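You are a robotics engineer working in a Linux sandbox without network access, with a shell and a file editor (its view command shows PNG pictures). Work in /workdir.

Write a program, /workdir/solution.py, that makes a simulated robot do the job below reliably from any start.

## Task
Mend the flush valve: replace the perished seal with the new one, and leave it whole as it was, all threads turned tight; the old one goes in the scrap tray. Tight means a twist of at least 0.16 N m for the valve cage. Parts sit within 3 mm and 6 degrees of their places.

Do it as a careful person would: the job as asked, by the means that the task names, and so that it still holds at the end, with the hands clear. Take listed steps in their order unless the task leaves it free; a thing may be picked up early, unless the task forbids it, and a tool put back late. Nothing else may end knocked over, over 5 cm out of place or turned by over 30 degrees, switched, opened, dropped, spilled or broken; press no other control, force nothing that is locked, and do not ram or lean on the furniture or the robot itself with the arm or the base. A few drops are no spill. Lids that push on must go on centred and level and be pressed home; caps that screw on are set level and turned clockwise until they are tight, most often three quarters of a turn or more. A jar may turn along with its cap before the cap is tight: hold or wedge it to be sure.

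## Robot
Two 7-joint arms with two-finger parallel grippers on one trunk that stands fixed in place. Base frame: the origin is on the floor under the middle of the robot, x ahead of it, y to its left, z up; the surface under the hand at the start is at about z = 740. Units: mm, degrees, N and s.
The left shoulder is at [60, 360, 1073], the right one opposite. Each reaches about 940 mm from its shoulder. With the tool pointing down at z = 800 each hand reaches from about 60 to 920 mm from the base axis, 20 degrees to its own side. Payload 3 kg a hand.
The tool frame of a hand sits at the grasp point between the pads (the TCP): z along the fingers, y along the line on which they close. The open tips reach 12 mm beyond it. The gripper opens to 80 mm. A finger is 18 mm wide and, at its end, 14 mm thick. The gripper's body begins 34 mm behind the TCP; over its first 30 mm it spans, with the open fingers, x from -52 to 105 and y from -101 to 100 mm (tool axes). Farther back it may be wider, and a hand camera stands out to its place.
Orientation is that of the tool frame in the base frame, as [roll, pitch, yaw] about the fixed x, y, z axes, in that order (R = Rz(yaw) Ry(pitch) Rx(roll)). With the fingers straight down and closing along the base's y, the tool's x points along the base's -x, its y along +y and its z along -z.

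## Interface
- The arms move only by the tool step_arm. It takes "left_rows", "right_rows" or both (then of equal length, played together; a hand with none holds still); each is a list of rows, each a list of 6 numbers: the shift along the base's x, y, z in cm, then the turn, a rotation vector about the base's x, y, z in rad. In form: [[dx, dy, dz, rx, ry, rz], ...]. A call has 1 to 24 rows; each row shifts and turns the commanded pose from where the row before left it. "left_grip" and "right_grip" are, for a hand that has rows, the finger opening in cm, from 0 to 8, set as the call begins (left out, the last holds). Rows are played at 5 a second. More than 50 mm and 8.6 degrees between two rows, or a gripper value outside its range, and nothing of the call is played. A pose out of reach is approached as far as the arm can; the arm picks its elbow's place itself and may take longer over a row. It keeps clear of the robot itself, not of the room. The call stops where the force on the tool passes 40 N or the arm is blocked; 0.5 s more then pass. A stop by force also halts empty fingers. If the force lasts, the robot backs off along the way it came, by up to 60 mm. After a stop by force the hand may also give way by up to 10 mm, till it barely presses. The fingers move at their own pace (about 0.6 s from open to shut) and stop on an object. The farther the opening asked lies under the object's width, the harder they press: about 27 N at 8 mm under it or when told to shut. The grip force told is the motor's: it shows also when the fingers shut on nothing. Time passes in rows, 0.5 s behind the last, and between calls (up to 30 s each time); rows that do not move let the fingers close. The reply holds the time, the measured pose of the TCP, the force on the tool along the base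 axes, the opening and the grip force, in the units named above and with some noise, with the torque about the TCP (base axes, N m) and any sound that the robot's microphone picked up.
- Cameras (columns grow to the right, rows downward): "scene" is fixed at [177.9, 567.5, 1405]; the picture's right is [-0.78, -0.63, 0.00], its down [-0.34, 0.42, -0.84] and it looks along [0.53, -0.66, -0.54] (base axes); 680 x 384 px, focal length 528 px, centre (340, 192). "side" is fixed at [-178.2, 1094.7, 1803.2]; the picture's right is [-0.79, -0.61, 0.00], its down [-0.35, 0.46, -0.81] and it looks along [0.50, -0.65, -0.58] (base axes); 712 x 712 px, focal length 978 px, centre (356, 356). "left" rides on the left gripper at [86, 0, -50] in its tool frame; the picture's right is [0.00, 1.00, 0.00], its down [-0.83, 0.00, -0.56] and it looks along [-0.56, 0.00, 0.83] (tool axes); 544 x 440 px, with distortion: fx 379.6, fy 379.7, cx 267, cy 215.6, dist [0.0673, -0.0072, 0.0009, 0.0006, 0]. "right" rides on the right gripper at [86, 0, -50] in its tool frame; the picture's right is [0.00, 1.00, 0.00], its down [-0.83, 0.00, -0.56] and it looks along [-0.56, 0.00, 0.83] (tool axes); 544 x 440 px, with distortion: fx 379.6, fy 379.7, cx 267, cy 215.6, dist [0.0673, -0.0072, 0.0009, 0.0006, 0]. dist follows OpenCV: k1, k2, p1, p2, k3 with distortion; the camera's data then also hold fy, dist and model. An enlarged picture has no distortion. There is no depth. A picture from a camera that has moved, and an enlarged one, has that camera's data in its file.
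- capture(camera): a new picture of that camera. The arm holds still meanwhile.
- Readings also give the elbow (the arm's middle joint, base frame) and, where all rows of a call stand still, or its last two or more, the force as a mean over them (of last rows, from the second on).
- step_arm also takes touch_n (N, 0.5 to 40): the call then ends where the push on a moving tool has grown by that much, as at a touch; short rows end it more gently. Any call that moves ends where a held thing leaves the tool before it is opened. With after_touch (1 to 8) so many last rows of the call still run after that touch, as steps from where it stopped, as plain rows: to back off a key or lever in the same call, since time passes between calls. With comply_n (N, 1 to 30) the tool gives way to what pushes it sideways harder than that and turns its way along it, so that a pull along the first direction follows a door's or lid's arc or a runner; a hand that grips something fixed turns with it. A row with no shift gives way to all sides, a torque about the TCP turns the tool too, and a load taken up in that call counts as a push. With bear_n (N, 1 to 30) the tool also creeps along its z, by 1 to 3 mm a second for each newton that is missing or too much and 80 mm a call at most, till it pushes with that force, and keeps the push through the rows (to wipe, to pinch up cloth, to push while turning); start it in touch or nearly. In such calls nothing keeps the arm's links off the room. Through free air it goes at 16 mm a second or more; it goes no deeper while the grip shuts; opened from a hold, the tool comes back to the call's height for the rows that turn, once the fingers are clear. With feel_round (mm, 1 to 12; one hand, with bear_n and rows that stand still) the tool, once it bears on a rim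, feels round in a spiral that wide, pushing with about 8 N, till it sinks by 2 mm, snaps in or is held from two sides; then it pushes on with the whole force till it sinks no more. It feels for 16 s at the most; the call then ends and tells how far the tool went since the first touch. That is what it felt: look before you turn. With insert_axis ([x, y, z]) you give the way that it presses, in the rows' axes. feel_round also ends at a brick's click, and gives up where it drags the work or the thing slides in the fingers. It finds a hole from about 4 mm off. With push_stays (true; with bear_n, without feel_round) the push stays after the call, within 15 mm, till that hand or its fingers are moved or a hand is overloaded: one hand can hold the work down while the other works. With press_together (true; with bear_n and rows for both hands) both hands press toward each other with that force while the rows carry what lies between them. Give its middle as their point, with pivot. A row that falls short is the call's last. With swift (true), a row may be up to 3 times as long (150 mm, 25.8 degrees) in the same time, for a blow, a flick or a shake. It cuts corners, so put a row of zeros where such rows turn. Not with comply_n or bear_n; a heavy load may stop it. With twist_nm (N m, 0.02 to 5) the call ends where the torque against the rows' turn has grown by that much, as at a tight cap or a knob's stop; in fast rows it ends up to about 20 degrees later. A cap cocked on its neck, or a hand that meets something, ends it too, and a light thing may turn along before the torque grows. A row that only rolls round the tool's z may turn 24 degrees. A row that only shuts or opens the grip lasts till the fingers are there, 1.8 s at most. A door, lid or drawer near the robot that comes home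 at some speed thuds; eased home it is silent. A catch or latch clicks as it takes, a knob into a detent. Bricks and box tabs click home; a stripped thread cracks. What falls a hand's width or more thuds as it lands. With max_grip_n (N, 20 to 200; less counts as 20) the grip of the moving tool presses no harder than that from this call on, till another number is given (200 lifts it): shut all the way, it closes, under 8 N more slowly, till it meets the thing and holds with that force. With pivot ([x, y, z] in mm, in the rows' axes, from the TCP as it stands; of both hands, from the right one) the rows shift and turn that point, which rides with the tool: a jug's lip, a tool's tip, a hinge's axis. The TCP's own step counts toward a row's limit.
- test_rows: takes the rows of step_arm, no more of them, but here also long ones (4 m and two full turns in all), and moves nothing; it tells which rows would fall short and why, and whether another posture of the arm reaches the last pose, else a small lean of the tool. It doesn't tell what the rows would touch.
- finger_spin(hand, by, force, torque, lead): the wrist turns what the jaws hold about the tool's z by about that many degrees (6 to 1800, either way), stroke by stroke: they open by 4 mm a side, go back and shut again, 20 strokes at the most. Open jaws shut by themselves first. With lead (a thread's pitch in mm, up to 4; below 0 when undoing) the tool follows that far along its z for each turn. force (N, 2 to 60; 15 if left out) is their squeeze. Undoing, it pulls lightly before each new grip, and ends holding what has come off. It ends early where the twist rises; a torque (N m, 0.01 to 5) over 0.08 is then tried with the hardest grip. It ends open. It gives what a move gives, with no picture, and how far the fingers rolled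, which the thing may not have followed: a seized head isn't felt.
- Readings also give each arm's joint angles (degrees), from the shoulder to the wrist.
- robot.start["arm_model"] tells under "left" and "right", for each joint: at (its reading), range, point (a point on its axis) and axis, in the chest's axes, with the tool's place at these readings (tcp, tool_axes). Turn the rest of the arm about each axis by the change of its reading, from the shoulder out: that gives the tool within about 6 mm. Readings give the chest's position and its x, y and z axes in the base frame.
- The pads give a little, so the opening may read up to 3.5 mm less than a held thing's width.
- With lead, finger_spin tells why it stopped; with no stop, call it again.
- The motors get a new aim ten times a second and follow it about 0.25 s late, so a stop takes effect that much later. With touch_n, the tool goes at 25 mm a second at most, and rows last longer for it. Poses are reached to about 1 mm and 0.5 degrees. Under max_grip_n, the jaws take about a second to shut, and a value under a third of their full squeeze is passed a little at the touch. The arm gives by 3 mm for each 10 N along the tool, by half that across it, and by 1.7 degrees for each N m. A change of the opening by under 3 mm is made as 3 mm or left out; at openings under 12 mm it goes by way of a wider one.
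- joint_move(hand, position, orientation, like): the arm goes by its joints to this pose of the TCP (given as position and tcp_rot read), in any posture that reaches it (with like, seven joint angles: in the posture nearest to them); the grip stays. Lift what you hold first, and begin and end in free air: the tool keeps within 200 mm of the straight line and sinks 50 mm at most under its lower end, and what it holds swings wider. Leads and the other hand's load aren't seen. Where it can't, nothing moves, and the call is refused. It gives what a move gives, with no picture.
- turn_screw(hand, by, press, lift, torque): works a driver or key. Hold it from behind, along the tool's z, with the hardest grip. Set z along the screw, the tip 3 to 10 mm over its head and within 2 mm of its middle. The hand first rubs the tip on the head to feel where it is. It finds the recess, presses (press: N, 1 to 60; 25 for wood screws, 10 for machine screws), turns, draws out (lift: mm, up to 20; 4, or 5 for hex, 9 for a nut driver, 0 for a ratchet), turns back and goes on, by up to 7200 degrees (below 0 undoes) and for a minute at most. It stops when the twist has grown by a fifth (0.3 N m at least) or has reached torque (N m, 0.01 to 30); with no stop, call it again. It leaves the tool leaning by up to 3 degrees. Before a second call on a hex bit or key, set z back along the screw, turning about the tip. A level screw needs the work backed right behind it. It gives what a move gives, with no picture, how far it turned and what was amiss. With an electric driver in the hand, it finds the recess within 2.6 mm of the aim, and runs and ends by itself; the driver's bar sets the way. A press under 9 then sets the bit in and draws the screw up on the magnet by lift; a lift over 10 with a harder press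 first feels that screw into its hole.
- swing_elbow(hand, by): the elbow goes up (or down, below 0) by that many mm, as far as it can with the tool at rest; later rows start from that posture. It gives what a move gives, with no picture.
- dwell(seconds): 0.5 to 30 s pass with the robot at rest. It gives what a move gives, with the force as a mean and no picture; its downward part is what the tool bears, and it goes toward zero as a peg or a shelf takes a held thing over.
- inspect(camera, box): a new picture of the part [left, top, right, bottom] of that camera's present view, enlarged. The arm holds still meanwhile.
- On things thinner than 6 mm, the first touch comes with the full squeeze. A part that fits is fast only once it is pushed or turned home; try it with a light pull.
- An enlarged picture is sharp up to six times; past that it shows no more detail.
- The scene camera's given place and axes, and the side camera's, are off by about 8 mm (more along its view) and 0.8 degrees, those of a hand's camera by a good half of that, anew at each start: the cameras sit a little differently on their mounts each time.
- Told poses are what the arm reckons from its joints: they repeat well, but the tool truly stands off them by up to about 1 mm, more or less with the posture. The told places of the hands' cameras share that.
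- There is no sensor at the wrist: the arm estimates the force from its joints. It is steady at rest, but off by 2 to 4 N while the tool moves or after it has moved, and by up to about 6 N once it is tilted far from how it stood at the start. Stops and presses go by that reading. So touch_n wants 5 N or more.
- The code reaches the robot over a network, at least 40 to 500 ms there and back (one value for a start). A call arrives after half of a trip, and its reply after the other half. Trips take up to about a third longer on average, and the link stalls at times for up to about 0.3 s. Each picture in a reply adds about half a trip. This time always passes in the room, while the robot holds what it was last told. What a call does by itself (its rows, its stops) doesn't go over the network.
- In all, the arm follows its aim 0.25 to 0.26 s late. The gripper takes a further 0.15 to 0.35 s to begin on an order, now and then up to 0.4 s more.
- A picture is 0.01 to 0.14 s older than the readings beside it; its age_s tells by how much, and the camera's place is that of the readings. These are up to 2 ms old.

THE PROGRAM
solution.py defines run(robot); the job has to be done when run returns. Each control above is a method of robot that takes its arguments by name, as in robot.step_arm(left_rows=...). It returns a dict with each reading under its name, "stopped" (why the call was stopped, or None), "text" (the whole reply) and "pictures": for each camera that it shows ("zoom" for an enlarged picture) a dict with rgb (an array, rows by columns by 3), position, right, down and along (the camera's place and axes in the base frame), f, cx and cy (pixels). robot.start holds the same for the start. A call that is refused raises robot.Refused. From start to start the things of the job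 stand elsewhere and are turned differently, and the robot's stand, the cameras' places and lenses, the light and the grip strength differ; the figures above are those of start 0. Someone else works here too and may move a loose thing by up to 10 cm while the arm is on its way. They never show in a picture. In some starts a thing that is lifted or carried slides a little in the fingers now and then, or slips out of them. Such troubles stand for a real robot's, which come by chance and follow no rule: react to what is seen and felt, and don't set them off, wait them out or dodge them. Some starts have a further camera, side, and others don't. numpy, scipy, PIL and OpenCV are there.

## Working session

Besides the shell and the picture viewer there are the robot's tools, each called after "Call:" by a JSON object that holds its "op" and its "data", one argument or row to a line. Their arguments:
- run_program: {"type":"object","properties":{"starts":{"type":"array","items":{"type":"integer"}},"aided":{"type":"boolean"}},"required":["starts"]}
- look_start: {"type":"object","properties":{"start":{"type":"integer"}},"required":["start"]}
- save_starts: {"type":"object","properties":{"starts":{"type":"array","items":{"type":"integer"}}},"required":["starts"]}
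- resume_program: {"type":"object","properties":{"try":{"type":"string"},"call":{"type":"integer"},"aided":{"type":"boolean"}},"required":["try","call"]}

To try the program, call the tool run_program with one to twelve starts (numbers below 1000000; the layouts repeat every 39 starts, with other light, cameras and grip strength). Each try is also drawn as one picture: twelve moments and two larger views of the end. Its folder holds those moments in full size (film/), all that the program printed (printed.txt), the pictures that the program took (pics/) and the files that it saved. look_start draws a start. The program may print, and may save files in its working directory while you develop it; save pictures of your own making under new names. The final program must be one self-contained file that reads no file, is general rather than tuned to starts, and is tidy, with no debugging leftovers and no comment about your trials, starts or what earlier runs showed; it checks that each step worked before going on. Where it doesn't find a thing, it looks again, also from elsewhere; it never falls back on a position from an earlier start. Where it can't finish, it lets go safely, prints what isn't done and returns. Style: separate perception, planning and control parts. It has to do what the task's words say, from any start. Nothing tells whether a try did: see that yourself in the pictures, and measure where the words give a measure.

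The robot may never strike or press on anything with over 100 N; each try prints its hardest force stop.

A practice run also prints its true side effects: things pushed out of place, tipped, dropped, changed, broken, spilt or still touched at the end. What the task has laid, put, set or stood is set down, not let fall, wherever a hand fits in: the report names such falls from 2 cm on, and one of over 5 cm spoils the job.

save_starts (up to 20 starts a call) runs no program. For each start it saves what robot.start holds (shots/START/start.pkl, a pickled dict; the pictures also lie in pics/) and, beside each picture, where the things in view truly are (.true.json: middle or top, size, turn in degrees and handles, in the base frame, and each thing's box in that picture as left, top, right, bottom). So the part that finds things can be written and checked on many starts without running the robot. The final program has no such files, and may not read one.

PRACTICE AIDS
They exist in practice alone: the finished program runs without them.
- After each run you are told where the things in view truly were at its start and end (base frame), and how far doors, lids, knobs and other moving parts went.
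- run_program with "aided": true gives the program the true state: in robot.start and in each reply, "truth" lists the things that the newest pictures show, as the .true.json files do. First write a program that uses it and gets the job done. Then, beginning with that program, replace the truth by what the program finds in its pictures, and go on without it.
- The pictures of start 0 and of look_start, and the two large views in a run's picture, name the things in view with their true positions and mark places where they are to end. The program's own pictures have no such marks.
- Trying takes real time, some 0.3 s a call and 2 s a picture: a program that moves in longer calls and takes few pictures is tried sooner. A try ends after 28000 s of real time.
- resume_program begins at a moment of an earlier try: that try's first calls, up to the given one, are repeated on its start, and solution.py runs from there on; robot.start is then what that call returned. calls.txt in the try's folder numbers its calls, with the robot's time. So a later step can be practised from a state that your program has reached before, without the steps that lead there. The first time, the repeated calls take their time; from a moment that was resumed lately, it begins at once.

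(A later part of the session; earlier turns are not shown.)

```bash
# Joint angles that pick the arm's posture, with the tool down and with it level.
POSTURES = {("left", "down"): [0, 20, 0, 100, 0, 60, 0], ("left", "level"): [-15, 40, 40, 110, 115, 50, 10],
            ("right", "down"): [0, 0, 0, 110, 0, 70, 10], ("right", "level"): [60, 15, -18, 125, -125, 60, -28]}


class Link:
    """The robot with its latest readings."""

    def __init__(self, robot):
        self.robot, self.readings = robot, robot.start

    def call(self, name, **arguments):
        try:
            reply = getattr(self.robot, name)(**arguments)
        except self.robot.Refused as refusal:
            raise Trouble(f"{name} was refused: {refusal}") from refusal
        self.readings = {**self.readings, **reply}
        return reply


class Arm:
    """One arm with its hand and its camera."""

    def __init__(self, link, side):
        self.link, self.side = link, side
        shoulder = link.readings["arm_model"][side]["point"][0]
        self.reach = Reach(np.add(link.readings["chest position"], shoulder))
        self.mount = np.zeros(6)
        self.posture = "down"

    def read(self, name):
        return np.array(self.link.readings[f"{self.side}_{name}"], float)

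    @property
    def pose(self):
        return Pose(self.read("position"), Rotation.from_euler("xyz", self.read("tcp_rot"), degrees=True))

    @property
    def width(self):
        return float(self.read("width"))

    @property
    def closing_line(self):
        return self.pose.rotation.apply([0, 1, 0])

    def look(self):
        return View(self.link.call("capture", camera=self.side)["pictures"][self.side], self.mount)

    def way_to(self, goal):
        """Shift and rotation vector from the present pose to another."""
        now = self.pose
        return np.r_[goal.position - now.position, (goal.rotation * now.rotation.inv()).as_rotvec()]

    def play(self, rows, opening=None, **guards):
        """Play rows of shifts and rotation vectors; returns why they were stopped, or None."""
        arguments = {f"{self.side}_rows": (np.array(rows) / [10, 10, 10, 1, 1, 1]).tolist(), **guards}
        if opening is not None:
            arguments[f"{self.side}_grip"] = opening / 10
        return self.link.call("step_arm", **arguments)["stopped"]

    def grip(self, opening):
        self.play([STILL], opening)

    def move(self, goal, opening=None, step=40.0, **guards):
        """Set out straight for a pose; returns why the hand was stopped, or None."""
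        way = self.way_to(goal)
        count = int(max(np.linalg.norm(way[:3]) / step, np.degrees(np.linalg.norm(way[3:])) / 8)) + 1
        for done in range(0, count, 24):
            stop = self.play([way / count] * min(24, count - done), opening, **guards)
            if stop:
                return stop
        return None

    def go(self, goal, opening=None, step=40.0, within=3.0):
        """Go straight to a pose through free air, and make sure of the arrival."""
        for _ in range(4):
            stop = self.move(goal, opening, step)
            if stop and "left the tool" not in stop:
                raise Trouble(f"the {self.side} arm was stopped: {stop}")
            way = self.way_to(goal)
            miss, twist = np.linalg.norm(way[:3]), np.degrees(np.linalg.norm(way[3:]))
            if miss <= within and twist < 2:
                return
        if miss > max(within, 3) or twist > 4:
            raise Trouble(f"the {self.side} arm falls {miss:.0f} mm short of a pose")

    def feel_way(self, goal, touch):
        """Go gently to a pose; tells whether it was reached without meeting anything firm."""
        for _ in range(5):
            before = np.linalg.norm(self.way_to(goal)[:3])
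            stop = self.move(goal, step=4, touch_n=touch)
            left = np.linalg.norm(self.way_to(goal)[:3])
            if not stop or left < 2.5:
                return True
            if before - left < 4:
                break
        return False

    def change_posture(self, goal, posture):
        """Go by the joints to a pose in free air, with the tool down or level."""
        with warnings.catch_warnings():
            warnings.simplefilter("ignore")  # a level tool has no unique roll and yaw
            angles = goal.rotation.as_euler("xyz", degrees=True)
        stop = self.link.call("joint_move", hand=self.side, position=goal.position.tolist(),
                              orientation=angles.tolist(), like=POSTURES[self.side, posture])["stopped"]
        if stop:
            raise Trouble(f"the {self.side} arm was stopped: {stop}")
        self.posture = posture


class Wrench:
    """The left hand turning the cage from the side, stroke by stroke."""

    STROKE, OPEN = 47.0, 72.0

    def __init__(self, arm, axis):
        self.arm, self.axis = arm, axis
        self.anticlockwise_end = arm.reach.bearing(axis) - 8
        self.clockwise_end = self.anticlockwise_end - self.STROKE
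        self.middle = self.clockwise_end + 20
        self.drift = np.zeros(6)

    def pose(self, heading, back=0.0, z=CAGE_GRIP):
        return side_pose(self.axis, heading, z, back)

    def stand_by(self):
        """Come level in front of the cage."""
        self.arm.change_posture(self.pose(self.middle, 140, OVERHEAD + 10), "level")
        self.arm.go(self.pose(self.middle, 90), opening=78, step=30)

    def engage(self, heading):
        self.arm.go(self.pose(self.middle), step=15)
        self.arm.go(self.pose(heading), within=1)
        self.drift = np.zeros(6)

    def withdraw(self):
        self.arm.grip(78)
        self.arm.go(self.pose(self.middle))
        self.arm.go(self.pose(self.middle, 90), step=25)

    def leave(self, rest):
        self.arm.go(self.pose(self.middle, 140, OVERHEAD + 10))
        self.arm.change_posture(rest, "down")

    def turning(self, angle, count):
        """Rows that turn by an angle and follow the thread."""
        return [np.array([0, 0, THREAD_PITCH * angle / 360, 0, 0, np.radians(angle)]) / count] * count

    def check_hold(self):
        if abs(self.arm.width - CAGE_WIDTH) > 4:
            raise Trouble("the fingers did not close on the cage")

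    def stroke(self, angle):
        """Shut the fingers and turn; returns why the hand was stopped, or None."""
        stop = self.arm.play([STILL] * 4 + self.turning(angle, 7), opening=0)
        self.check_hold()
        return stop

    def rewind(self, heading, lead_in=0.0):
        """Open the fingers and swing back, the last bit the way the next stroke will go.

        A hand that grips cannot tell where it would stand free, so the place is
        corrected by what was left over after the last swing.
        """
        goal = self.pose(heading)
        way = np.r_[self.drift[:5], self.arm.way_to(goal)[5] - np.radians(lead_in)]
        count = int(abs(np.degrees(way[5])) / 8) + 1
        rows = [STILL] * 4 + [way / count] * count + (self.turning(lead_in, 2) if lead_in else [])
        if self.arm.play(rows, opening=self.OPEN):
            self.arm.go(goal)
        self.drift = self.arm.way_to(goal)

    def comes_up(self):
        """Whether the gripped cage follows a light pull."""
        z = self.arm.pose.position[2]
        self.arm.play([np.r_[2 * UP, 0, 0, 0]] * 2 + [STILL])
        rise = self.arm.pose.position[2] - z
        self.arm.play([np.r_[-2 * UP, 0, 0, 0]] * 2)
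        return rise > 3

    def unscrew(self):
        """Turn the cage off its thread; returns the angle that took."""
        self.engage(self.clockwise_end)
        self.arm.grip(0)
        self.check_hold()
        first = (self.arm.closing_line[:2], self.arm.pose.position[:2])
        for count in range(1, 31):
            self.stroke(self.STROKE)
            if count == 1:
                self.feel_axis(first, (self.arm.closing_line[:2], self.arm.pose.position[:2]))
            if count >= 8 and self.comes_up():
                return count * self.STROKE
            self.rewind(self.clockwise_end)
        raise Trouble("the cage does not come off its thread")

    def feel_axis(self, *grips):
        """Each grip centres the hand on the cage along its closing line; two give the axis."""
        lines = np.array([line for line, _ in grips])
        if abs(np.linalg.det(lines)) > 0.5:
            felt = np.linalg.solve(lines, [line @ place for line, place in grips])
            if apart(felt, self.axis) < 5:
                self.axis = at(felt, TABLE)

    def twist_held(self):
        """Turn a little more and let go; returns the twist that the cage bore, in N m."""
        self.arm.play(self.turning(-3, 3) + [STILL] * 3)
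        loaded = self.arm.read("moment")[2]
        self.arm.play([STILL] * 6, opening=self.OPEN)
        return loaded - self.arm.read("moment")[2]

    def tighten(self, thread):
        """Screw the cage down, briskly at first and by feel toward the end of its thread."""
        self.engage(self.anticlockwise_end)
        for _ in range(30):
            brisk = thread > 170
            thread -= self.STROKE
            if brisk:
                if self.stroke(-self.STROKE):
                    thread = 0
            else:
                self.arm.grip(0)
                self.check_hold()
                stop = self.arm.play(self.turning(-self.STROKE, 20), twist_nm=0.5)
                if (stop or thread < 30) and self.twist_held() > 0.3:
                    return
            self.rewind(self.anticlockwise_end, lead_in=0 if thread > 170 else -3)
        raise Trouble("the cage does not come tight")


E
cat > src/e_job.py <<'E'
# -------------------------------------------------------------------- the job

Hold = namedtuple("Hold", "offset tilt")  # where a held seal's middle is, in the tool frame

NUDGES = [np.array([x, y, 0.0]) for x, y in ((0, 0), (1.5, 0), (-1.5, 0), (0, 1.5), (0, -1.5))]


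class Job:
    def __init__(self, robot):
        self.link = Link(robot)
        self.left, self.right = Arm(self.link, "left"), Arm(self.link, "right")
        self.start_pictures = robot.start["pictures"]
        self.stop_ring = self.terrain = self.wrench = None
        self.new_seal = self.old_seal = None  # where they were last seen on the table
        self.parked = None  # place and heading while the right hand holds the stack aside
        self.right_marks = []
        self.to_do = ["replace the seal", "lay the old seal in the scrap tray"]

    @property
    def valve(self):
        return at(self.stop_ring.centre, TABLE)

    def do(self):
        self.survey()
        thread = self.unscrew_cage()
        self.lift_stack()
        try:
            self.remove_old_seal()
            self.fit_new_seal()
            self.to_do.remove("replace the seal")
        except Trouble as trouble:
            print(f"The seals could not be swapped: {trouble}.")
            self.let_go(self.left)
        self.return_stack()
        self.tighten_cage(thread)
        self.to_do.remove("put the valve together, tight")
        self.scrap_old_seal()
        self.to_do.remove("lay the old seal in the scrap tray")

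    # Getting about and looking

    def refresh(self, target=None):
        seals = [s for s in (self.new_seal, self.old_seal) if s is not None and s is not target]
        self.terrain.update(seals, target, self.parked)

    def travel(self, arm, goal, opening=None, step=40.0, within=3.0):
        route = self.terrain.route(arm.pose, goal)
        for pose in route[:-1]:
            arm.go(pose, opening, step, within=6)
        arm.go(goal, opening, step, within)

    def look_at(self, arm, target, heading, height=OVERHEAD, tilt=0):
        """A picture from above everything; where the arm falls short, from as far as it gets."""
        here = arm.pose
        if here.position[2] < OVERHEAD - 60:
            arm.move(raised(here, OVERHEAD - here.position[2]))
        arm.move(arm.reach.gaze(target, heading, height, tilt), opening=80)
        arm.play([STILL])
        return arm.look()

    def rest_pose(self, arm):
        if arm is self.left:
            return Pose(at(self.valve + [-130, 300, 0], OVERHEAD + 30), attitude(-45))
        return Pose(at(self.valve + [-170, -350, 0], OVERHEAD + 50), attitude(0))

    def search(self, arm, new, last_seen):
        """Look for a seal on the table, first where it was and then all about."""
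        sweeps = [(-130, 60, 0), (20, 230, 0), (110, 0, -45), (-130, -130, 0), (-120, 380, 0), (110, -30, 35)]
        targets = [(self.valve + [x, y, 0], turn) for x, y, turn in sweeps]
        if last_seen is not None:
            targets.insert(0, (at(last_seen, TABLE), 0))
        for target, turn in targets:
            if self.parked and target[1] < self.valve[1] - 100:
                continue
            view = self.look_at(arm, target, arm.reach.bearing(target) + turn, OVERHEAD + 20, -10)
            self.terrain.add(view)
            place = spot_seal(view, new, SEAL_ON_TABLE, target)
            if place is not None and (not new or self.is_new_seal(view, place)):
                return place
        return None

    @staticmethod
    def is_new_seal(view, place):
        """A printed red ring does not have the seal's shape at the table's height."""
        fit = fit_ring(Outline(view, SEAL, place, 10, hole=True), place, loose=(10, 10, 2))
        return fit is not None and fit.error < 1.2 and abs(fit.centre[2] - place[2]) < 15

    # Finding the things

    def valve_guesses(self):
        yield from rank_stop_rings([View(picture) for picture in self.start_pictures.values()])
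        for x, y in ((650, 150), (650, -50), (800, 100), (550, 400)):
            target = np.array([x, y, TABLE])
            view = self.look_at(self.left, target, self.left.reach.bearing(target), OVERHEAD + 100)
            yield from spot_stop_rings(view)

    def sight_valve(self, guess):
        """Look at a green thing from two places on high; returns those views if it is the stop ring."""
        arm = self.left
        overview = self.look_at(arm, at(guess + [-40, 70, 0], TABLE), -10, OVERHEAD + 80, -15)
        places = [place for place in spot_stop_rings(overview) if apart(place, guess) < 80]
        if not places:
            return None
        self.stop_ring = Landmark(STOP_RING, places[0])
        closer = self.look_at(arm, places[0], arm.reach.bearing(places[0]) - 35)
        if not all(self.stop_ring.add(view, slack=22) for view in (overview, closer)):
            return None
        calibrate(arm.mount, [self.stop_ring])
        return [overview, closer]

    def measure_valve(self):
        """Turn the left hand close over the stop ring, to learn its place and the camera's mount."""
        arm = self.left
        bearing = arm.reach.bearing(self.valve)
        for tilt in range(0, 25, 4):
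            above = Pose(self.stop_ring.centre - attitude(bearing, tilt).apply(50 * UP), attitude(bearing, tilt))
            if arm.reach.allows(raised(above, 60)):
                break
        seen = 0
        for index, spin in enumerate((80, 20, -40)):
            pose = Pose(above.position, attitude(bearing, tilt, spin))
            if index == 0:
                arm.go(raised(pose, 70), within=6)
            arm.go(pose, step=20)
            seen += self.stop_ring.add(arm.look(), slack=12)
        arm.go(raised(arm.pose, 70), within=6)
        if seen < 2:
            raise Trouble("the stop ring does not show from close by")
        calibrate(arm.mount, [self.stop_ring])

    def survey(self):
        views = next(filter(None, map(self.sight_valve, self.valve_guesses())), None)
        if views is None:
            raise Trouble("the valve was not found")
        self.measure_valve()
        self.terrain = Terrain(self.valve)
        views.append(View(self.start_pictures["left"], self.left.mount))
        for view in views:
            self.terrain.add(view)
        places = (spot_seal(view, True, SEAL_ON_TABLE, self.valve) for view in views)
        self.new_seal = self.search(self.left, True, next((p for p in places if p is not None), None))
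        if self.new_seal is None:
            raise Trouble("the new seal was not found")

    # The cage and the stack

    def stop_ring_height(self, view, expected):
        """Height of the stop ring if it stands on the valve's axis near the expected one, else None."""
        centre = at(self.valve, expected)
        fit = fit_ring(Outline(view, STOP_RING, centre, 14), centre, loose=(0.4, 0.4, 20))
        if fit is None or fit.error > 1.5 or apart(fit.centre, centre) > 4:
            return None
        return fit.centre[2]

    def watch_valve(self):
        """A picture of the valve from the left, clear of the right hand."""
        rotation = attitude(-70, 25)
        eye = at(self.valve, TABLE + 105) - 340 * rotation.apply(CAMERA_LOOKS)
        self.refresh()
        self.travel(self.left, Pose(eye - rotation.apply(CAMERA_AT), rotation), opening=80)
        return self.left.look()

    def unscrew_cage(self):
        self.right.go(self.rest_pose(self.right), within=30)
        self.wrench = Wrench(self.left, self.valve)
        self.wrench.stand_by()
        self.tight_height = self.stop_ring_height(self.left.look(), STOP_RING_HEIGHT)
        self.to_do.append("put the valve together, tight")
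        thread = self.wrench.unscrew()
        self.wrench.withdraw()
        self.wrench.leave(self.rest_pose(self.left))
        return thread

    def stack_route(self):
        """Poses of the right hand from above the valve to above the place where the stack waits."""
        place, heading = self.parked
        high, low = SEAL_ON_SEAT + 20 + STACK_HANG, TABLE + 22 + STACK_HANG
        return [side_pose(self.tube_pose.position, 0, high), side_pose(self.valve - [112, 0, 0], -5, high),
                side_pose(self.valve - [125, 20, 0], -5, low), side_pose(place, heading, low)]

    def check_tube(self):
        if abs(self.right.width - TUBE_WIDTH) > 4:
            raise Trouble("the right hand does not hold the tube")

    def lift_stack(self):
        arm = self.right
        self.loose_height = self.stop_ring_height(self.watch_valve(), STOP_RING_HEIGHT + 6)
        view = self.look_at(arm, self.valve + [-130, -190, 0], 15, OVERHEAD + 60, -10)
        park = plan_park(view, arm.reach, self.valve, self.new_seal)
        arm.change_posture(side_pose(self.valve, 0, OVERHEAD + 10, 150), "level")
        arm.go(side_pose(self.valve, 0, TUBE_GRIP, 90), opening=60, step=30)
        self.right_marks = [Landmark(STOP_RING, at(self.valve, self.loose_height or STOP_RING_HEIGHT + 6), 1.0)]
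        for seen in (view, arm.look()):
            self.right_marks[0].add(seen, slack=22)
        calibrate(arm.mount, self.right_marks)
        self.terrain.add(view)
        arm.go(side_pose((self.valve + self.wrench.axis) / 2, 0, TUBE_GRIP), step=15, within=0.7)
        arm.grip(0)
        self.check_tube()
        self.tube_pose, self.parked = arm.pose, park
        route = self.stack_route()
        if not arm.feel_way(route[0], touch=12):
            raise Trouble("the stack does not lift off")
        for pose in route[1:]:
            arm.go(pose, step=18)
            self.check_tube()
        arm.feel_way(side_pose(*park, TABLE + STACK_HANG - 2), touch=10)
        if self.stop_ring_height(self.left.look(), STOP_RING_HEIGHT + 6) is not None:
            raise Trouble("the cage stayed on the valve")

    def return_stack(self):
        arm = self.right
        self.watch_valve()
        self.check_tube()
        route = self.stack_route()
        for pose in route[:0:-1]:
            arm.go(pose, step=18)
            self.check_tube()
        for nudge in NUDGES:
            nudge = nudge[[1, 0, 2]]
            arm.go(Pose(route[0].position + nudge, route[0].rotation), step=18, within=0.7)
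            self.check_tube()
            self.left.look()
            if arm.feel_way(Pose(self.tube_pose.position + nudge - UP, route[0].rotation), touch=8):
                height = self.stop_ring_height(self.left.look(), STOP_RING_HEIGHT + 6)
                if height is not None and height < (self.loose_height or STOP_RING_HEIGHT + 6) + 2.5:
                    break
            arm.go(raised(arm.pose, route[0].position[2] - arm.pose.position[2]), step=10)
        else:
            raise Trouble("the stack does not go back on the valve")
        arm.grip(60)
        self.parked = None
        arm.go(side_pose(self.valve, 0, TUBE_GRIP, 90), step=20)
        arm.go(side_pose(self.valve, 0, OVERHEAD + 10, 150))
        arm.change_posture(self.rest_pose(arm), "down")

    def tighten_cage(self, thread):
        self.left.go(raised(self.left.pose, 50), within=10)
        self.wrench.stand_by()
        for _ in range(3):
            self.wrench.tighten(thread)
            self.wrench.withdraw()
            height = self.stop_ring_height(self.left.look(), STOP_RING_HEIGHT)
            if height is not None and abs(height - (self.tight_height or STOP_RING_HEIGHT)) < 1.5:
                break
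            thread = 0
        else:
            raise Trouble("the cage is not back at its height")
        self.wrench.leave(self.rest_pose(self.left))

    # The seals

    def seat_grip(self, tilts):
        return plan_grip(self.terrain, self.left.reach, at(self.valve, SEAL_ON_SEAT), tilts, heading=-55)

    def put_down(self, arm, pose):
        """Carry a held seal to a grip pose and leave it there; returns a picture from above."""
        self.travel(arm, raised(pose, 40), step=25)
        arm.go(pose, step=10)
        arm.grip(64)
        arm.go(raised(pose, 80), step=25)
        return arm.look()

    def lay_aside(self, tilt, new):
        """Lay the seal in the left hand on a free part of the table; returns where it is seen, or None."""
        self.refresh()
        place, grip = plan_rest(self.terrain, self.left.reach, self.right.reach, tilt,
                                self.old_seal if new else self.new_seal)
        return spot_seal(self.put_down(self.left, grip.pose), new, SEAL_ON_TABLE, place, 100)

    def remove_old_seal(self):
        arm = self.left
        for _ in range(3):
            self.refresh()
            grip = self.seat_grip([0, 6, 12, 18, 24])
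            if grip is None:
                raise Trouble("the left hand cannot get at the seat")
            self.seat_tilt = grip.tilt
            self.travel(arm, raised(grip.pose, 35), opening=OPEN_FOR_SEAL)
            arm.go(raised(grip.pose, -3), step=12, within=1.5)
            arm.grip(51)
            on_seat = arm.width > 53.5  # the spigot keeps a seal round
            arm.go(raised(grip.pose, 25), step=6)
            self.old_seal = self.lay_aside(grip.tilt, new=False)
            if self.old_seal is not None or not on_seat:
                return
        raise Trouble("the old seal does not come off")

    def stand_astride(self, arm, new, tilts, heading=None):
        """Bring the open fingers astride a seal on the table, following it if it is moved.

        Returns the grip and the seal's place.
        """
        name = "new_seal" if new else "old_seal"
        last_seen = getattr(self, name)
        for _ in range(8):
            if getattr(self, name) is None:
                setattr(self, name, self.search(arm, new, last_seen))
            last_seen = getattr(self, name)
            if last_seen is None:
                break
            self.refresh(target=last_seen)
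            grip = plan_grip(self.terrain, arm.reach, last_seen, tilts, heading)
            if grip is None:
                raise Trouble(f"the {arm.side} hand cannot get at the seal")
            self.travel(arm, raised(grip.pose, 80), opening=OPEN_FOR_SEAL)
            above = arm.look()
            place = spot_seal(above, new, SEAL_ON_TABLE, last_seen, 130)
            setattr(self, name, place)
            if place is None or apart(place, last_seen) > 7:
                continue
            mark = Landmark(SEAL, place)
            if new and mark.add(above, slack=6):
                calibrate(arm.mount, [self.stop_ring, mark])
            arm.go(Pose(at(mark.centre, grip.pose.position[2]), grip.pose.rotation), step=16, within=8)
            if not new:
                return grip, place
            if mark.outlines and mark.add(arm.look(), slack=3):
                calibrate(arm.mount, [self.stop_ring, mark])
                return grip, mark.centre
            arm.go(raised(grip.pose, 80))
        raise Trouble("a seal was not found")

    def pinch(self, arm, width):
        """Close on a soft seal till the opening really is about that width."""
        arm.grip(width)
        if arm.width > width + 1:
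            arm.grip(2 * width - arm.width - 1.5)

    def seal_in_hand(self, expected):
        """Where the new seal's middle is in the left hand, or None unless it is there and flat."""
        arm = self.left
        view, pose = arm.look(), arm.pose
        centre = pose.position + pose.rotation.apply(expected)
        fit = fit_ring(Outline(view, SEAL, centre, 12, hole=True), centre, loose=(1, 1, 1), lean=3,
                       squeeze=(arm.closing_line, arm.width + 0.3))
        if fit is None or fit.error > 0.6 or fit.normal[2] < np.cos(np.radians(7)):
            return None
        return pose.rotation.inv().apply(fit.centre - pose.position)

    def fetch_new_seal(self, width):
        """Pick the new seal up so that it can go on the seat; returns the hold, or None to try again."""
        arm = self.left
        tilts = [self.seat_tilt] + [t for t in (0, 10, -10, 18, -18, 25) if t != self.seat_tilt]
        grip, centre = self.stand_astride(arm, True, tilts, heading=-45)
        offset = arm.pose.rotation.inv().apply(centre - arm.pose.position) * [1, 0, 1]
        self.pinch(arm, width)
        arm.go(raised(arm.pose, 35), step=8, within=6)
        offset = self.seal_in_hand(offset)
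        if offset is None:
            self.put_down(arm, grip.pose)
            return None
        self.new_seal = None
        self.refresh()
        if self.seat_grip([grip.tilt]) is None:
            self.new_seal = self.lay_aside(grip.tilt, new=True)
            return None
        return Hold(offset, grip.tilt)

    def lower_on_seat(self, hold):
        """Bring the held seal down over the spigot; tells whether it went on."""
        arm = self.left
        seat, offset = at(self.valve, SEAL_ON_SEAT), hold.offset
        rotation = self.seat_grip([hold.tilt]).pose.rotation
        self.travel(arm, Pose(seat + 24 * UP - rotation.apply(offset), rotation), step=25)
        for nudge in NUDGES:
            offset = self.seal_in_hand(offset)
            if offset is None:
                return False
            down = Pose(seat + nudge - rotation.apply(offset), rotation)
            arm.go(raised(down, 11), step=6, within=0.5)
            squeezed = arm.width
            for _ in range(3):
                arm.move(down, step=2, touch_n=6)
                short = arm.pose.position[2] - down.position[2]
                if short < 7.5:
                    break
            if arm.width > max(squeezed + 1, 54):  # the spigot has pressed the seal round again
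                return True
            arm.go(raised(down, 24), step=6)
        return False

    def is_seated(self, view):
        seat = at(self.valve, SEAL_ON_SEAT)
        fit = fit_ring(Outline(view, SEAL, seat, 14), seat)
        return fit is not None and fit.error < 0.7 and apart(fit.centre, seat) < 2

    def fit_new_seal(self):
        arm = self.left
        width = 52.0
        for _ in range(7):
            hold = self.fetch_new_seal(width)
            if hold is None:
                width = max(width - 0.5, 50.5)
            elif self.lower_on_seat(hold):
                arm.grip(64)
                arm.go(raised(arm.pose, 70), step=20)
                if self.is_seated(arm.look()):
                    return
            else:
                self.new_seal = self.lay_aside(hold.tilt, new=True)
        raise Trouble("the new seal does not go on its seat")

    def find_tray(self):
        for x, y, turn in ((-30, -260, 0), (-60, -330, -25), (-60, -160, 20), (60, -300, 30), (-150, -450, 0)):
            target = self.valve + [x, y, 0]
            view = self.look_at(self.right, target, self.right.reach.bearing(target) + turn, OVERHEAD + 30, -10)
            self.terrain.add(view)
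            tray = spot_tray(view, target)
            if tray is not None:
                return tray
        raise Trouble("the scrap tray was not found")

    def scrap_old_seal(self):
        arm = self.right
        for _ in range(4):
            tray, along = self.find_tray()
            grip, place = self.stand_astride(arm, False, [0, 10, 18, -10])
            self.pinch(arm, 51)
            self.old_seal = None
            self.refresh()
            heading = (along - arm.reach.bearing(tray)) % 180 - 90 + arm.reach.bearing(tray)
            pose = grip_pose(at(tray, SEAL_IN_TRAY + 1), heading, grip.tilt)
            view = self.put_down(arm, pose)
            place = spot_seal(view, False, SEAL_IN_TRAY, tray, 100)
            if place is not None and apart(place, tray) < 30:
                return
        raise Trouble("the old seal is not in the scrap tray")

    # Ending

    def let_go(self, arm):
        """Open a hand that points down, and raise it."""
        arm.grip(70)
        arm.move(raised(arm.pose, max(OVERHEAD - arm.pose.position[2], 0)))

    def clear_hands(self):
        for arm in (self.left, self.right):
            if arm.posture == "down":
                self.let_go(arm)


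def run(robot):
    job = Job(robot)
    try:
        job.do()
    except Trouble as trouble:
        print(f"Stopped: {trouble}.")
    job.clear_hands()
    print("Not done: " + "; ".join(job.to_do) + "." if job.to_do else "The valve is mended.")
E
cat > src/z_debug.py <<'E'


# ---- development only
_run = run
def run(robot):
    import functools, traceback, time, json
    np.set_printoptions(precision=2, suppress=True, linewidth=250)
    log = open('log.txt', 'w', buffering=1); state = {'n': 0, 't': 0}
    def short(x):
        if isinstance(x, Pose): return f"P{x.position}"
        if isinstance(x, Grip):
            y = x.pose.rotation.apply([0, 1, 0]); return f"G{x.pose.position}h{np.degrees(np.arctan2(-y[0], y[1])):.0f}t{x.tilt}"
        if isinstance(x, Fit): return f"F{x.centre}lean{np.degrees(np.arccos(min(1,x.normal[2]))):.1f}e{x.error:.2f}"
        if isinstance(x, (list, tuple)): return '(' + ','.join(short(e) for e in x) + ')'
        if isinstance(x, float): return f"{x:.2f}"
        if isinstance(x, (View, Outline, Landmark, Terrain, Reach, Arm)): return ''
        return str(x)
    def wrap(owner, name, enter=False):
        f = owner[name] if isinstance(owner, dict) else getattr(owner, name)
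        @functools.wraps(f)
        def g(*a, **k):
            if enter: print(f"== {name} (call {state['n']}, t={state['t']})", file=log)
            r = f(*a, **k)
            if name == 'calibrate': r2 = f"{a[0][:3]}{np.degrees(a[0][3:])}" + ''.join(f" {m.centre}x{len(m.outlines)}" for m in a[1])
            else: r2 = short(r)
            if not enter or r is not None: print(f"   -> {name}: {r2}", file=log)
            return r
        if isinstance(owner, dict): owner[name] = g
        else: setattr(owner, name, g)
    for n in ('fit_ring', 'calibrate', 'spot_seal', 'spot_tray', 'plan_grip', 'plan_rest', 'plan_park', 'rank_stop_rings'): wrap(globals(), n)
    for n in DEBUG_STEPS:
        if hasattr(Job, n): wrap(Job, n, True)
    for n in ('stop_ring_height', 'seal_in_hand', 'is_seated'):
        if hasattr(Job, n): wrap(Job, n)
    for n in ('comes_up', 'twist_held'): wrap(Wrench, n)
    call = Link.call
    def logged(self, name, **a):
        r = call(self, name, **a); state['n'] += 1; R = self.readings; state['t'] = R['time']
        h = a.get('hand') or a.get('camera') or ('left' if 'left_rows' in a else 'right')
        if h not in ('left', 'right'): h = 'left'
        M = Rotation.from_euler('xyz', R[h + '_tcp_rot'], degrees=True).as_matrix()
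        extra = [l for l in r['text'].split('\n') if not l.startswith(('left', 'right', 'chest', 'time', 'stops so far', 'picture', 'truth'))]
        t = r.get('truth') or []
        if isinstance(t, dict): t = t.get('things', [])
        tr = {x['name']: f"{x['name'].split()[0][:3]}{x['name'].split()[-1][:4]}{x['centre']}y{x.get('yaw')}t{x.get('tilt')}".replace('.0', '').replace(' ', '') for x in t if 'centre' in x}
        ch = [v for k, v in tr.items() if state.get(k) != v]; state.update(tr)
        g = a.get(h + '_grip')
        print(f"[{state['n']}] {R['time']} {name[:4]} {h[0]} n{len(a.get(h+'_rows',[]))}{'' if g is None else ' g%.1f'%(g*10)} p={R[h+'_position']} h={np.degrees(np.arctan2(-M[0,1],M[1,1])):.1f} tl={np.degrees(np.arccos(np.clip(-M[2,2],-1,1))):.1f} F={R[h+'_force']} Mz={R[h+'_moment'][2]} w={R[h+'_width']}/{R[h+'_grasp_force']}".replace(', ', ',')
              + (' q=' + str([round(x) for x in R[h + '_joint angles']]).replace(' ', '') if name != 'capture' else '') + ' ' + ' | '.join(extra)[:110 if name != 'capture' else 0] + ' ' + ' '.join(ch), file=log)
        return r
    Link.call = logged
    try: (globals().get('dev_run') or _run)(robot)
    except Exception: traceback.print_exc(file=log); print(traceback.format_exc()[-600:])
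DEBUG_STEPS = ('survey', 'measure_valve', 'search', 'unscrew_cage', 'lift_stack', 'remove_old_seal', 'lay_aside', 'stand_astride', 'fetch_new_seal', 'lower_on_seat', 'return_stack', 'tighten_cage', 'scrap_old_seal', 'clear_hands')
E
cat > build.sh <<'E'
#!/bin/bash
# build.sh [dev [extra.py]]
cd /workdir; cat src/a_head.py src/b_perception.py src/c_planning.py src/d_control.py src/e_job.py > /tmp/m.py
cp /tmp/m.py solution.py
if [ "$1" = dev ]; then cat src/z_debug.py $2 >> solution.py; fi
python3 -m py_compile solution.py && wc -l solution.py
E
chmod +x build.sh; ./build.sh dev; time python3 tp.py | cut -c1-150 | grep -c "old \["
```

```text
1307 solution.py
1
real	0m39.352s
user	0m37.326s
sys	0m2.120s
```

```bash
cd /workdir && ls && cat build.sh && wc -l src/* && cat src/a_head.py src/b_perception.py
```

```text
__pycache__
aided_body.py
build.sh
kin.py
lib0.py
list.py
mk.sh
mont.py
per.py
pics
pr.sh
runs
shots
show.py
solution.py
src
start0
t1.py
t2.py
t3.py
tc.py
tc2.py
tc3.py
tk.py
tp.py
truth.py
#!/bin/bash
# build.sh [dev [extra.py]]
cd /workdir; cat src/a_head.py src/b_perception.py src/c_planning.py src/d_control.py src/e_job.py > /tmp/m.py
cp /tmp/m.py solution.py
if [ "$1" = dev ]; then cat src/z_debug.py $2 >> solution.py; fi
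python3 -m py_compile solution.py && wc -l solution.py
   70 src/a_head.py
  292 src/b_perception.py
  208 src/c_planning.py
  233 src/d_control.py
  450 src/e_job.py
   54 src/z_debug.py
 1307 total
"""Replace the seal of a flush valve.

The left hand unscrews the cage from the side. The right hand lifts cage, float,
tube, stop ring and button off as one stack and holds it aside, while the left
hand swaps the seals. The stack goes back and is screwed tight, and the right
hand lays the old seal in the scrap tray.

Lengths are in mm and in the base frame unless said otherwise, angles in degrees.
"""
import warnings
from collections import namedtuple

import cv2
import numpy as np
from scipy import ndimage
from scipy.optimize import least_squares
from scipy.spatial.transform import Rotation

# ------------------------------------------------------------------ the parts

Ring = namedtuple("Ring", "outer inner height chamfer channel")

TABLE = 740.0
STOP_RING = Ring(outer=20.7, inner=None, height=16.0, chamfer=0.0, channel=1)
SEAL = Ring(outer=27.9, inner=19.0, height=9.0, chamfer=0.75, channel=0)
TRAY_SIZE = (130.0, 100.0)

# Heights of the middle of a part, or of the place where it is gripped.
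SEAL_ON_TABLE = TABLE + 4.5
SEAL_IN_TRAY = TABLE + 8.5
SEAL_ON_SEAT = TABLE + 60.5
CAGE_GRIP = TABLE + 108.0
STOP_RING_HEIGHT = TABLE + 134.0
TUBE_GRIP = TABLE + 164.0
OVERHEAD = TABLE + 300.0

CAGE_WIDTH = 55.0
TUBE_WIDTH = 25.0
THREAD_PITCH = 4.0
STACK_HANG = 146.0  # from the grip on the tube down to the foot of the hanging cage

# The valve's body as (x range, y range, top) and (x, y, radius, top), from its axis.
PLATE = ((-58, 58), (-116, 62), TABLE + 31)
POSTS = ((0, 0, 34, TABLE + 47), (0, 0, 28, TABLE + 65), (0, -80, 12, TABLE + 147))

# The hand's camera in the tool frame.
CAMERA_AT = np.array([86.0, 0.0, -50.0])
CAMERA_LOOKS = np.array([-0.56, 0.0, 0.83])

UP = np.array([0.0, 0.0, 1.0])


class Trouble(Exception):
    """A step could not be done."""


def at(place, z):
    """The point at height z over a place."""
    return np.array([place[0], place[1], z], float)


def apart(a, b):
    """Distance between two places, heights aside."""
    return float(np.hypot(a[0] - b[0], a[1] - b[1]))


def heading_vector(heading):
    return np.array([np.cos(np.radians(heading)), np.sin(np.radians(heading)), 0.0])


# ----------------------------------------------------------------- perception

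class View:
    """A picture with its camera; mount is the correction of the camera's told pose."""

    def __init__(self, picture, mount=None):
        self.mount = np.zeros(6) if mount is None else mount
        self.told_position = np.array(picture["position"], float)
        self.told_axes = np.column_stack([picture[k] for k in ("right", "down", "along")])
        self.focal = float(picture["f"])
        self.lens = np.array([[self.focal, 0, picture["cx"]],
                              [0, picture.get("fy", self.focal), picture["cy"]], [0, 0, 1]], float)
        self.distortion = np.array(picture.get("dist", np.zeros(5)), float)
        self.rgb = cv2.GaussianBlur(np.asarray(picture["rgb"], np.float32), (0, 0), 0.8)
        self.log = np.log(self.rgb + 8)

    def pose(self, mount=None):
        mount = self.mount if mount is None else mount
        return (self.told_position + self.told_axes @ mount[:3],
                self.told_axes @ Rotation.from_rotvec(mount[3:]).as_matrix())

    def rays(self, pixels):
        """Directions through pixels, in the camera's own frame."""
        if len(pixels) == 0:
            return np.zeros((0, 3))
        pixels = np.asarray(pixels, float).reshape(-1, 1, 2)
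        flat = cv2.undistortPoints(pixels, self.lens, self.distortion)[:, 0]
        return np.column_stack([flat, np.ones(len(flat))])

    def places(self, pixels, z):
        """Where the rays through pixels meet the height z."""
        eye, axes = self.pose()
        way = self.rays(pixels) @ axes.T
        return eye + way * ((z - eye[2]) / np.minimum(way[:, 2], -1e-3))[:, None]

    def project(self, points):
        eye, axes = self.pose()
        local = (points - eye) @ axes
        depth = np.maximum(local[..., 2], 0.7 * np.hypot(local[..., 0], local[..., 1]) + 1e-6)
        x, y = local[..., 0] / depth, local[..., 1] / depth
        k1, k2, p1, p2, k3 = self.distortion
        r2 = x * x + y * y
        gain = 1 + r2 * (k1 + r2 * (k2 + r2 * k3))
        bent = np.stack([x * gain + 2 * p1 * x * y + p2 * (r2 + 2 * x * x),
                         y * gain + p1 * (r2 + 2 * y * y) + 2 * p2 * x * y], -1)
        return bent * np.diag(self.lens)[:2] + self.lens[:2, 2]

    def sample(self, image, points, outside=0.0):
        """The values of an image of this view at a two-dimensional array of points."""
        pixels = self.project(points).astype(np.float32)
        return cv2.remap(image.astype(np.float32), pixels, None, cv2.INTER_LINEAR,
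                         borderMode=cv2.BORDER_CONSTANT, borderValue=outside)

    def pixels_per_mm(self, point):
        return self.focal / np.linalg.norm(self.told_position - point)

    def purity(self, channel):
        """How far one colour channel stands above both others, as a log ratio."""
        return self.log[..., channel] - np.delete(self.log, channel, axis=2).max(axis=2)

    def bare_table(self):
        """Mask of the pixels that have the greenish colour of the table top."""
        red, green, blue = cv2.split(cv2.GaussianBlur(self.log, (0, 0), 1.5))
        tint = green - red
        greenish = (tint > np.percentile(tint, 75) - 0.085) & (blue - green < 0.12)
        mask = greenish & (green > np.median(green[greenish]) - 0.7) & (self.rgb.min(axis=2) < 240)
        _, labels, stats, _ = cv2.connectedComponentsWithStats(mask.astype(np.uint8))
        return mask & (stats[:, cv2.CC_STAT_AREA] > 3000)[labels]


def grid(centre, half, cell, z):
    """A square of points at height z; the first index runs along x."""
    steps = np.arange(-half, half + cell / 2, cell)
    x, y = np.meshgrid(centre[0] + steps, centre[1] + steps, indexing="ij")
    return np.stack([x, y, np.full_like(x, z)], -1)


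def disc(radius):
    return cv2.getStructuringElement(cv2.MORPH_ELLIPSE, (2 * radius + 1, 2 * radius + 1))


def is_free(view, spot, radius):
    """Whether the view shows bare table all round a spot."""
    points = grid(spot, radius, 3.0, TABLE)
    inside = np.linalg.norm(points - at(spot, TABLE), axis=-1) <= radius
    return view.sample(view.bare_table(), points)[inside].mean() > 0.97


def spot_stop_rings(view):
    """Places of the green things that are as wide as the stop ring, the likeliest first."""
    mask = (view.purity(STOP_RING.channel) > 0.24).astype(np.uint8)
    count, labels = cv2.connectedComponents(cv2.dilate(mask, disc(3)))
    found = []
    for label in range(1, count):
        pixels = np.argwhere((labels == label) & (mask > 0))[:, ::-1]
        if len(pixels) < 12:
            continue
        places = view.places(pixels, STOP_RING_HEIGHT)
        middle = places.mean(axis=0)
        across = np.cross(UP, middle - view.pose()[0])
        width = np.ptp(places @ across) / (np.linalg.norm(across) + 1e-9)
        if 31 < width < 52:
            found.append((abs(width - 2 * STOP_RING.outer), middle))
    return [middle for _, middle in sorted(found, key=lambda f: f[0])]


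def rank_stop_rings(views):
    """Places of the stop ring as guessed from several views; the best agreed and nearest first."""
    guesses = [guess for view in views for guess in spot_stop_rings(view)]
    ranked = []
    for guess in sorted(guesses, key=lambda g: (-sum(apart(g, o) < 55 for o in guesses), g[0])):
        if all(apart(guess, other) > 55 for other in ranked):
            ranked.append(np.median([o for o in guesses if apart(guess, o) < 55], axis=0))
    return ranked


def spot_seal(view, new, z, near, within=400.0):
    """Place of the red seal (new) or the brown one that lies flat at height z, or None.

    Either is a ring that is warmer in colour than its hole and its surroundings.
    """
    cell = 2.0
    points = grid(near, within + 44, cell, z + SEAL.height / 2)
    warmth = view.log[..., 0] - (view.log[..., 1] + view.log[..., 2]) / 2
    usual = float(np.median(warmth))
    if not new:
        warmth[cv2.dilate((view.purity(SEAL.channel) > 0.55).astype(np.uint8), disc(4)) > 0] = usual
    top_view = view.sample(warmth, points, outside=usual)
    x, y, _ = np.moveaxis(grid((0, 0), 42, cell, 0), -1, 0)
    radius, angle = np.hypot(x, y), np.arctan2(y, x)

    def mean_over(region):
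        return cv2.filter2D(top_view, -1, (region / region.sum()).astype(np.float32))

    wall = (radius > 20.5) & (radius < 26.5)
    sector = np.floor(angle * 4 / np.pi).astype(int) % 8
    sectors = np.sort([mean_over(wall & (sector == k)) for k in range(8)], axis=0)
    ground = np.maximum(mean_over(radius < 12), mean_over((radius > 35) & (radius < 41)))
    score = sectors[1:5].mean(axis=0) - ground
    score[np.linalg.norm(points[..., :2] - near[:2], axis=-1) > within] = 0
    best = np.unravel_index(np.argmax(score), score.shape)
    if score[best] < (0.6 if new else 0.08):
        return None
    peak = (score > 0.9 * score[best]) & (np.linalg.norm(points - points[best], axis=-1) < 8)
    return at(points[peak].mean(axis=0), z)


def spot_tray(view, near):
    """Middle of the dark scrap tray and the heading of its long sides, or None."""
    points = grid(near, 400, 2.0, TABLE + 12)
    table = view.bare_table()
    dark = view.log[..., 1] < np.median(view.log[..., 1][table]) - 0.35
    mask = (view.sample(dark & ~table, points) > 0.5).astype(np.uint8)
    mask = cv2.morphologyEx(cv2.morphologyEx(mask, cv2.MORPH_CLOSE, disc(2)), cv2.MORPH_OPEN, disc(2))
    for contour in cv2.findContours(mask, cv2.RETR_EXTERNAL, cv2.CHAIN_APPROX_SIMPLE)[0]:
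        corners = points[contour[:, 0, 1], contour[:, 0, 0], :2].astype(np.float32)
        middle, (length, breadth), heading = cv2.minAreaRect(corners)
        if length < breadth:
            length, breadth, heading = breadth, length, heading + 90
        excess = np.subtract((length, breadth), TRAY_SIZE)
        if np.all((excess > -10) & (excess < 30)) and cv2.contourArea(corners) > 0.8 * length * breadth:
            return at(middle, TABLE), heading
    return None


class Outline:
    """The edges of a green or red ring in one view, traced near where it is expected."""

    def __init__(self, view, ring, centre, slack, hole=False):
        self.view, self.ring = view, ring
        rim = [centre + heading_vector(a) * (ring.outer + slack) + UP * z * (ring.height + slack) / 2
               for a in range(0, 360, 15) for z in (-1, 1)]
        region = np.zeros(view.log.shape[:2], np.uint8)
        cv2.fillConvexPoly(region, cv2.convexHull(view.project(np.array(rim)).astype(np.int32)), 1)
        mask = region * (view.purity(ring.channel) > (0.55 if ring is SEAL else 0.3))
        mask = cv2.morphologyEx(mask, cv2.MORPH_OPEN, disc(1))
        contours, family = cv2.findContours(mask, cv2.RETR_CCOMP, cv2.CHAIN_APPROX_NONE)
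        self.outer = self.inner = np.zeros((0, 3))
        if not contours:
            return
        points = np.vstack(contours)[:, 0]
        hull = cv2.convexHull(points)
        on_hull = [cv2.pointPolygonTest(hull, (float(u), float(v)), True) < 1.2 for u, v in points]
        self.outer = self._trace(points[on_hull])
        holes = [c for c, links in zip(contours, family[0]) if links[3] >= 0]
        if hole and holes:
            self.inner = self._trace(max(holes, key=cv2.contourArea)[:, 0])

    def _trace(self, pixels):
        """Rays through the points near these pixels where the ring's colour has half faded."""
        rows, columns = self.view.log.shape[:2]
        pixels = pixels[np.all((pixels > 5) & (pixels < [columns - 6, rows - 6]), axis=1)]
        colour = 1.5 * self.view.rgb[..., self.ring.channel] - 0.5 * self.view.rgb.sum(axis=2)
        slopes = np.gradient(cv2.GaussianBlur(colour, (0, 0), 1.5))
        outward = -np.column_stack([s[pixels[:, 1], pixels[:, 0]] for s in slopes[::-1]])
        outward /= np.linalg.norm(outward, axis=1, keepdims=True) + 1e-9
        steps = np.arange(-3.375, 5.5, 0.25)
        line = pixels[:, None] + outward[:, None] * steps[:, None]
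        profile = ndimage.map_coordinates(colour, [line[..., 1], line[..., 0]], order=1, mode="nearest")
        inside, outside = profile[:, :4].mean(axis=1)[:, None], profile[:, -4:].mean(axis=1)[:, None]
        share = np.clip((profile - outside) / np.maximum(inside - outside, 1), 0, 1)
        return self.view.rays(pixels + outward * (-3.5 + 0.25 * share.sum(axis=1))[:, None])

    def is_whole(self, centre):
        """Whether enough of the ring shows to measure it."""
        return len(self.outer) > 1.8 * self.ring.outer * self.view.pixels_per_mm(centre)

    def misfit(self, centre, frame=np.eye(3), mount=None, growth=0.0):
        """Distances of the edges from those of a ring at centre; frame maps into the ring's axes."""
        eye, axes = self.view.pose(mount)
        eye = frame @ (eye - centre)

        def cuts(rays, half):
            way = rays @ (frame @ axes).T
            return [eye[:2] + way[:, :2] * ((z - eye[2]) / way[:, 2])[:, None] for z in (half, -half)]

        top, bottom = cuts(self.outer, self.ring.height / 2)
        chord = bottom - top
        share = np.clip(-(top * chord).sum(axis=1) / ((chord * chord).sum(axis=1) + 1e-9), 0, 1)
        errors = np.linalg.norm(top + chord * share[:, None], axis=1) - self.ring.outer - growth
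        if len(self.inner):
            ends = cuts(self.inner, self.ring.height / 2 - self.ring.chamfer)
            errors = np.r_[errors, np.linalg.norm(ends, axis=2).max(axis=0) - self.ring.inner + growth]
        return errors


Fit = namedtuple("Fit", "centre normal error")


def robust_fit(residuals, start, scale):
    rough = least_squares(residuals, start, x_scale=scale, loss="soft_l1", max_nfev=40)
    return least_squares(residuals, rough.x, x_scale=scale, loss="cauchy", max_nfev=40).x


def fit_ring(outline, centre, loose=(10, 10, 0.01), lean=0.01, squeeze=None):
    """Pose of a traced ring, or None where too little of it shows.

    loose and lean are how far its place and its slant may differ from the expected ones;
    squeeze is the direction in which the fingers flatten it, and their opening.
    """
    if not outline.is_whole(centre):
        return None
    way, width = squeeze or (UP, 2 * outline.ring.outer)
    spread = np.r_[loose, np.radians([lean, lean]), 0.01 if squeeze else 1e-4]
    weight = outline.view.pixels_per_mm(centre) * np.sqrt(30 / (len(outline.outer) + len(outline.inner)))

    def errors(x):
        stretch = np.eye(3) + np.outer(way, way) * (2 * outline.ring.outer / width - 1 + x[5])
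        return outline.misfit(centre + x[:3], Rotation.from_rotvec([x[3], x[4], 0]).as_matrix().T @ stretch)

    x = robust_fit(lambda x: np.r_[errors(x) * weight, 0.5 * x / spread], np.zeros(6), spread)
    return Fit(centre + x[:3], Rotation.from_rotvec([x[3], x[4], 0]).apply(UP),
               float(np.percentile(np.abs(errors(x)), 70)))


class Landmark:
    """A ring that stood still while one camera saw it from several places."""

    def __init__(self, ring, centre, loose=10.0):
        self.ring, self.outlines = ring, []
        self.centre, self.expected = np.array(centre), np.array(centre)
        self.spread = np.array([loose, loose, 0.7, 0.3 if ring is STOP_RING else 0.1])

    def add(self, view, slack):
        """Trace the ring in one more view; tells whether it was there."""
        outline = Outline(view, self.ring, self.centre, slack + 4, hole=self.ring is SEAL)
        fit = fit_ring(outline, self.centre, loose=(10, 10, 3))
        if fit is None or fit.error > 1.5 or apart(fit.centre, self.centre) > slack:
            return False
        self.outlines.append(outline)
        return True


def calibrate(mount, landmarks):
    """Adjust a camera's mount, and the landmarks' centres, till all its views agree."""
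    spread = np.concatenate([[3.5] * 3, np.radians([0.3] * 3)] + [m.spread for m in landmarks])

    def residuals(x):
        parts = [0.5 * x / spread]
        for mark, own in zip(landmarks, x[6:].reshape(-1, 4)):
            for outline in mark.outlines:
                errors = outline.misfit(mark.expected + own[:3], mount=x[:6], growth=own[3])
                parts.append(errors * outline.view.pixels_per_mm(mark.expected) * np.sqrt(30 / len(errors)))
        return np.concatenate(parts)

    start = np.concatenate([mount] + [np.r_[m.centre - m.expected, 0] for m in landmarks])
    x = robust_fit(residuals, start, spread)
    mount[:] = x[:6]
    for mark, own in zip(landmarks, x[6:].reshape(-1, 4)):
        mark.centre = mark.expected + own[:3]
```

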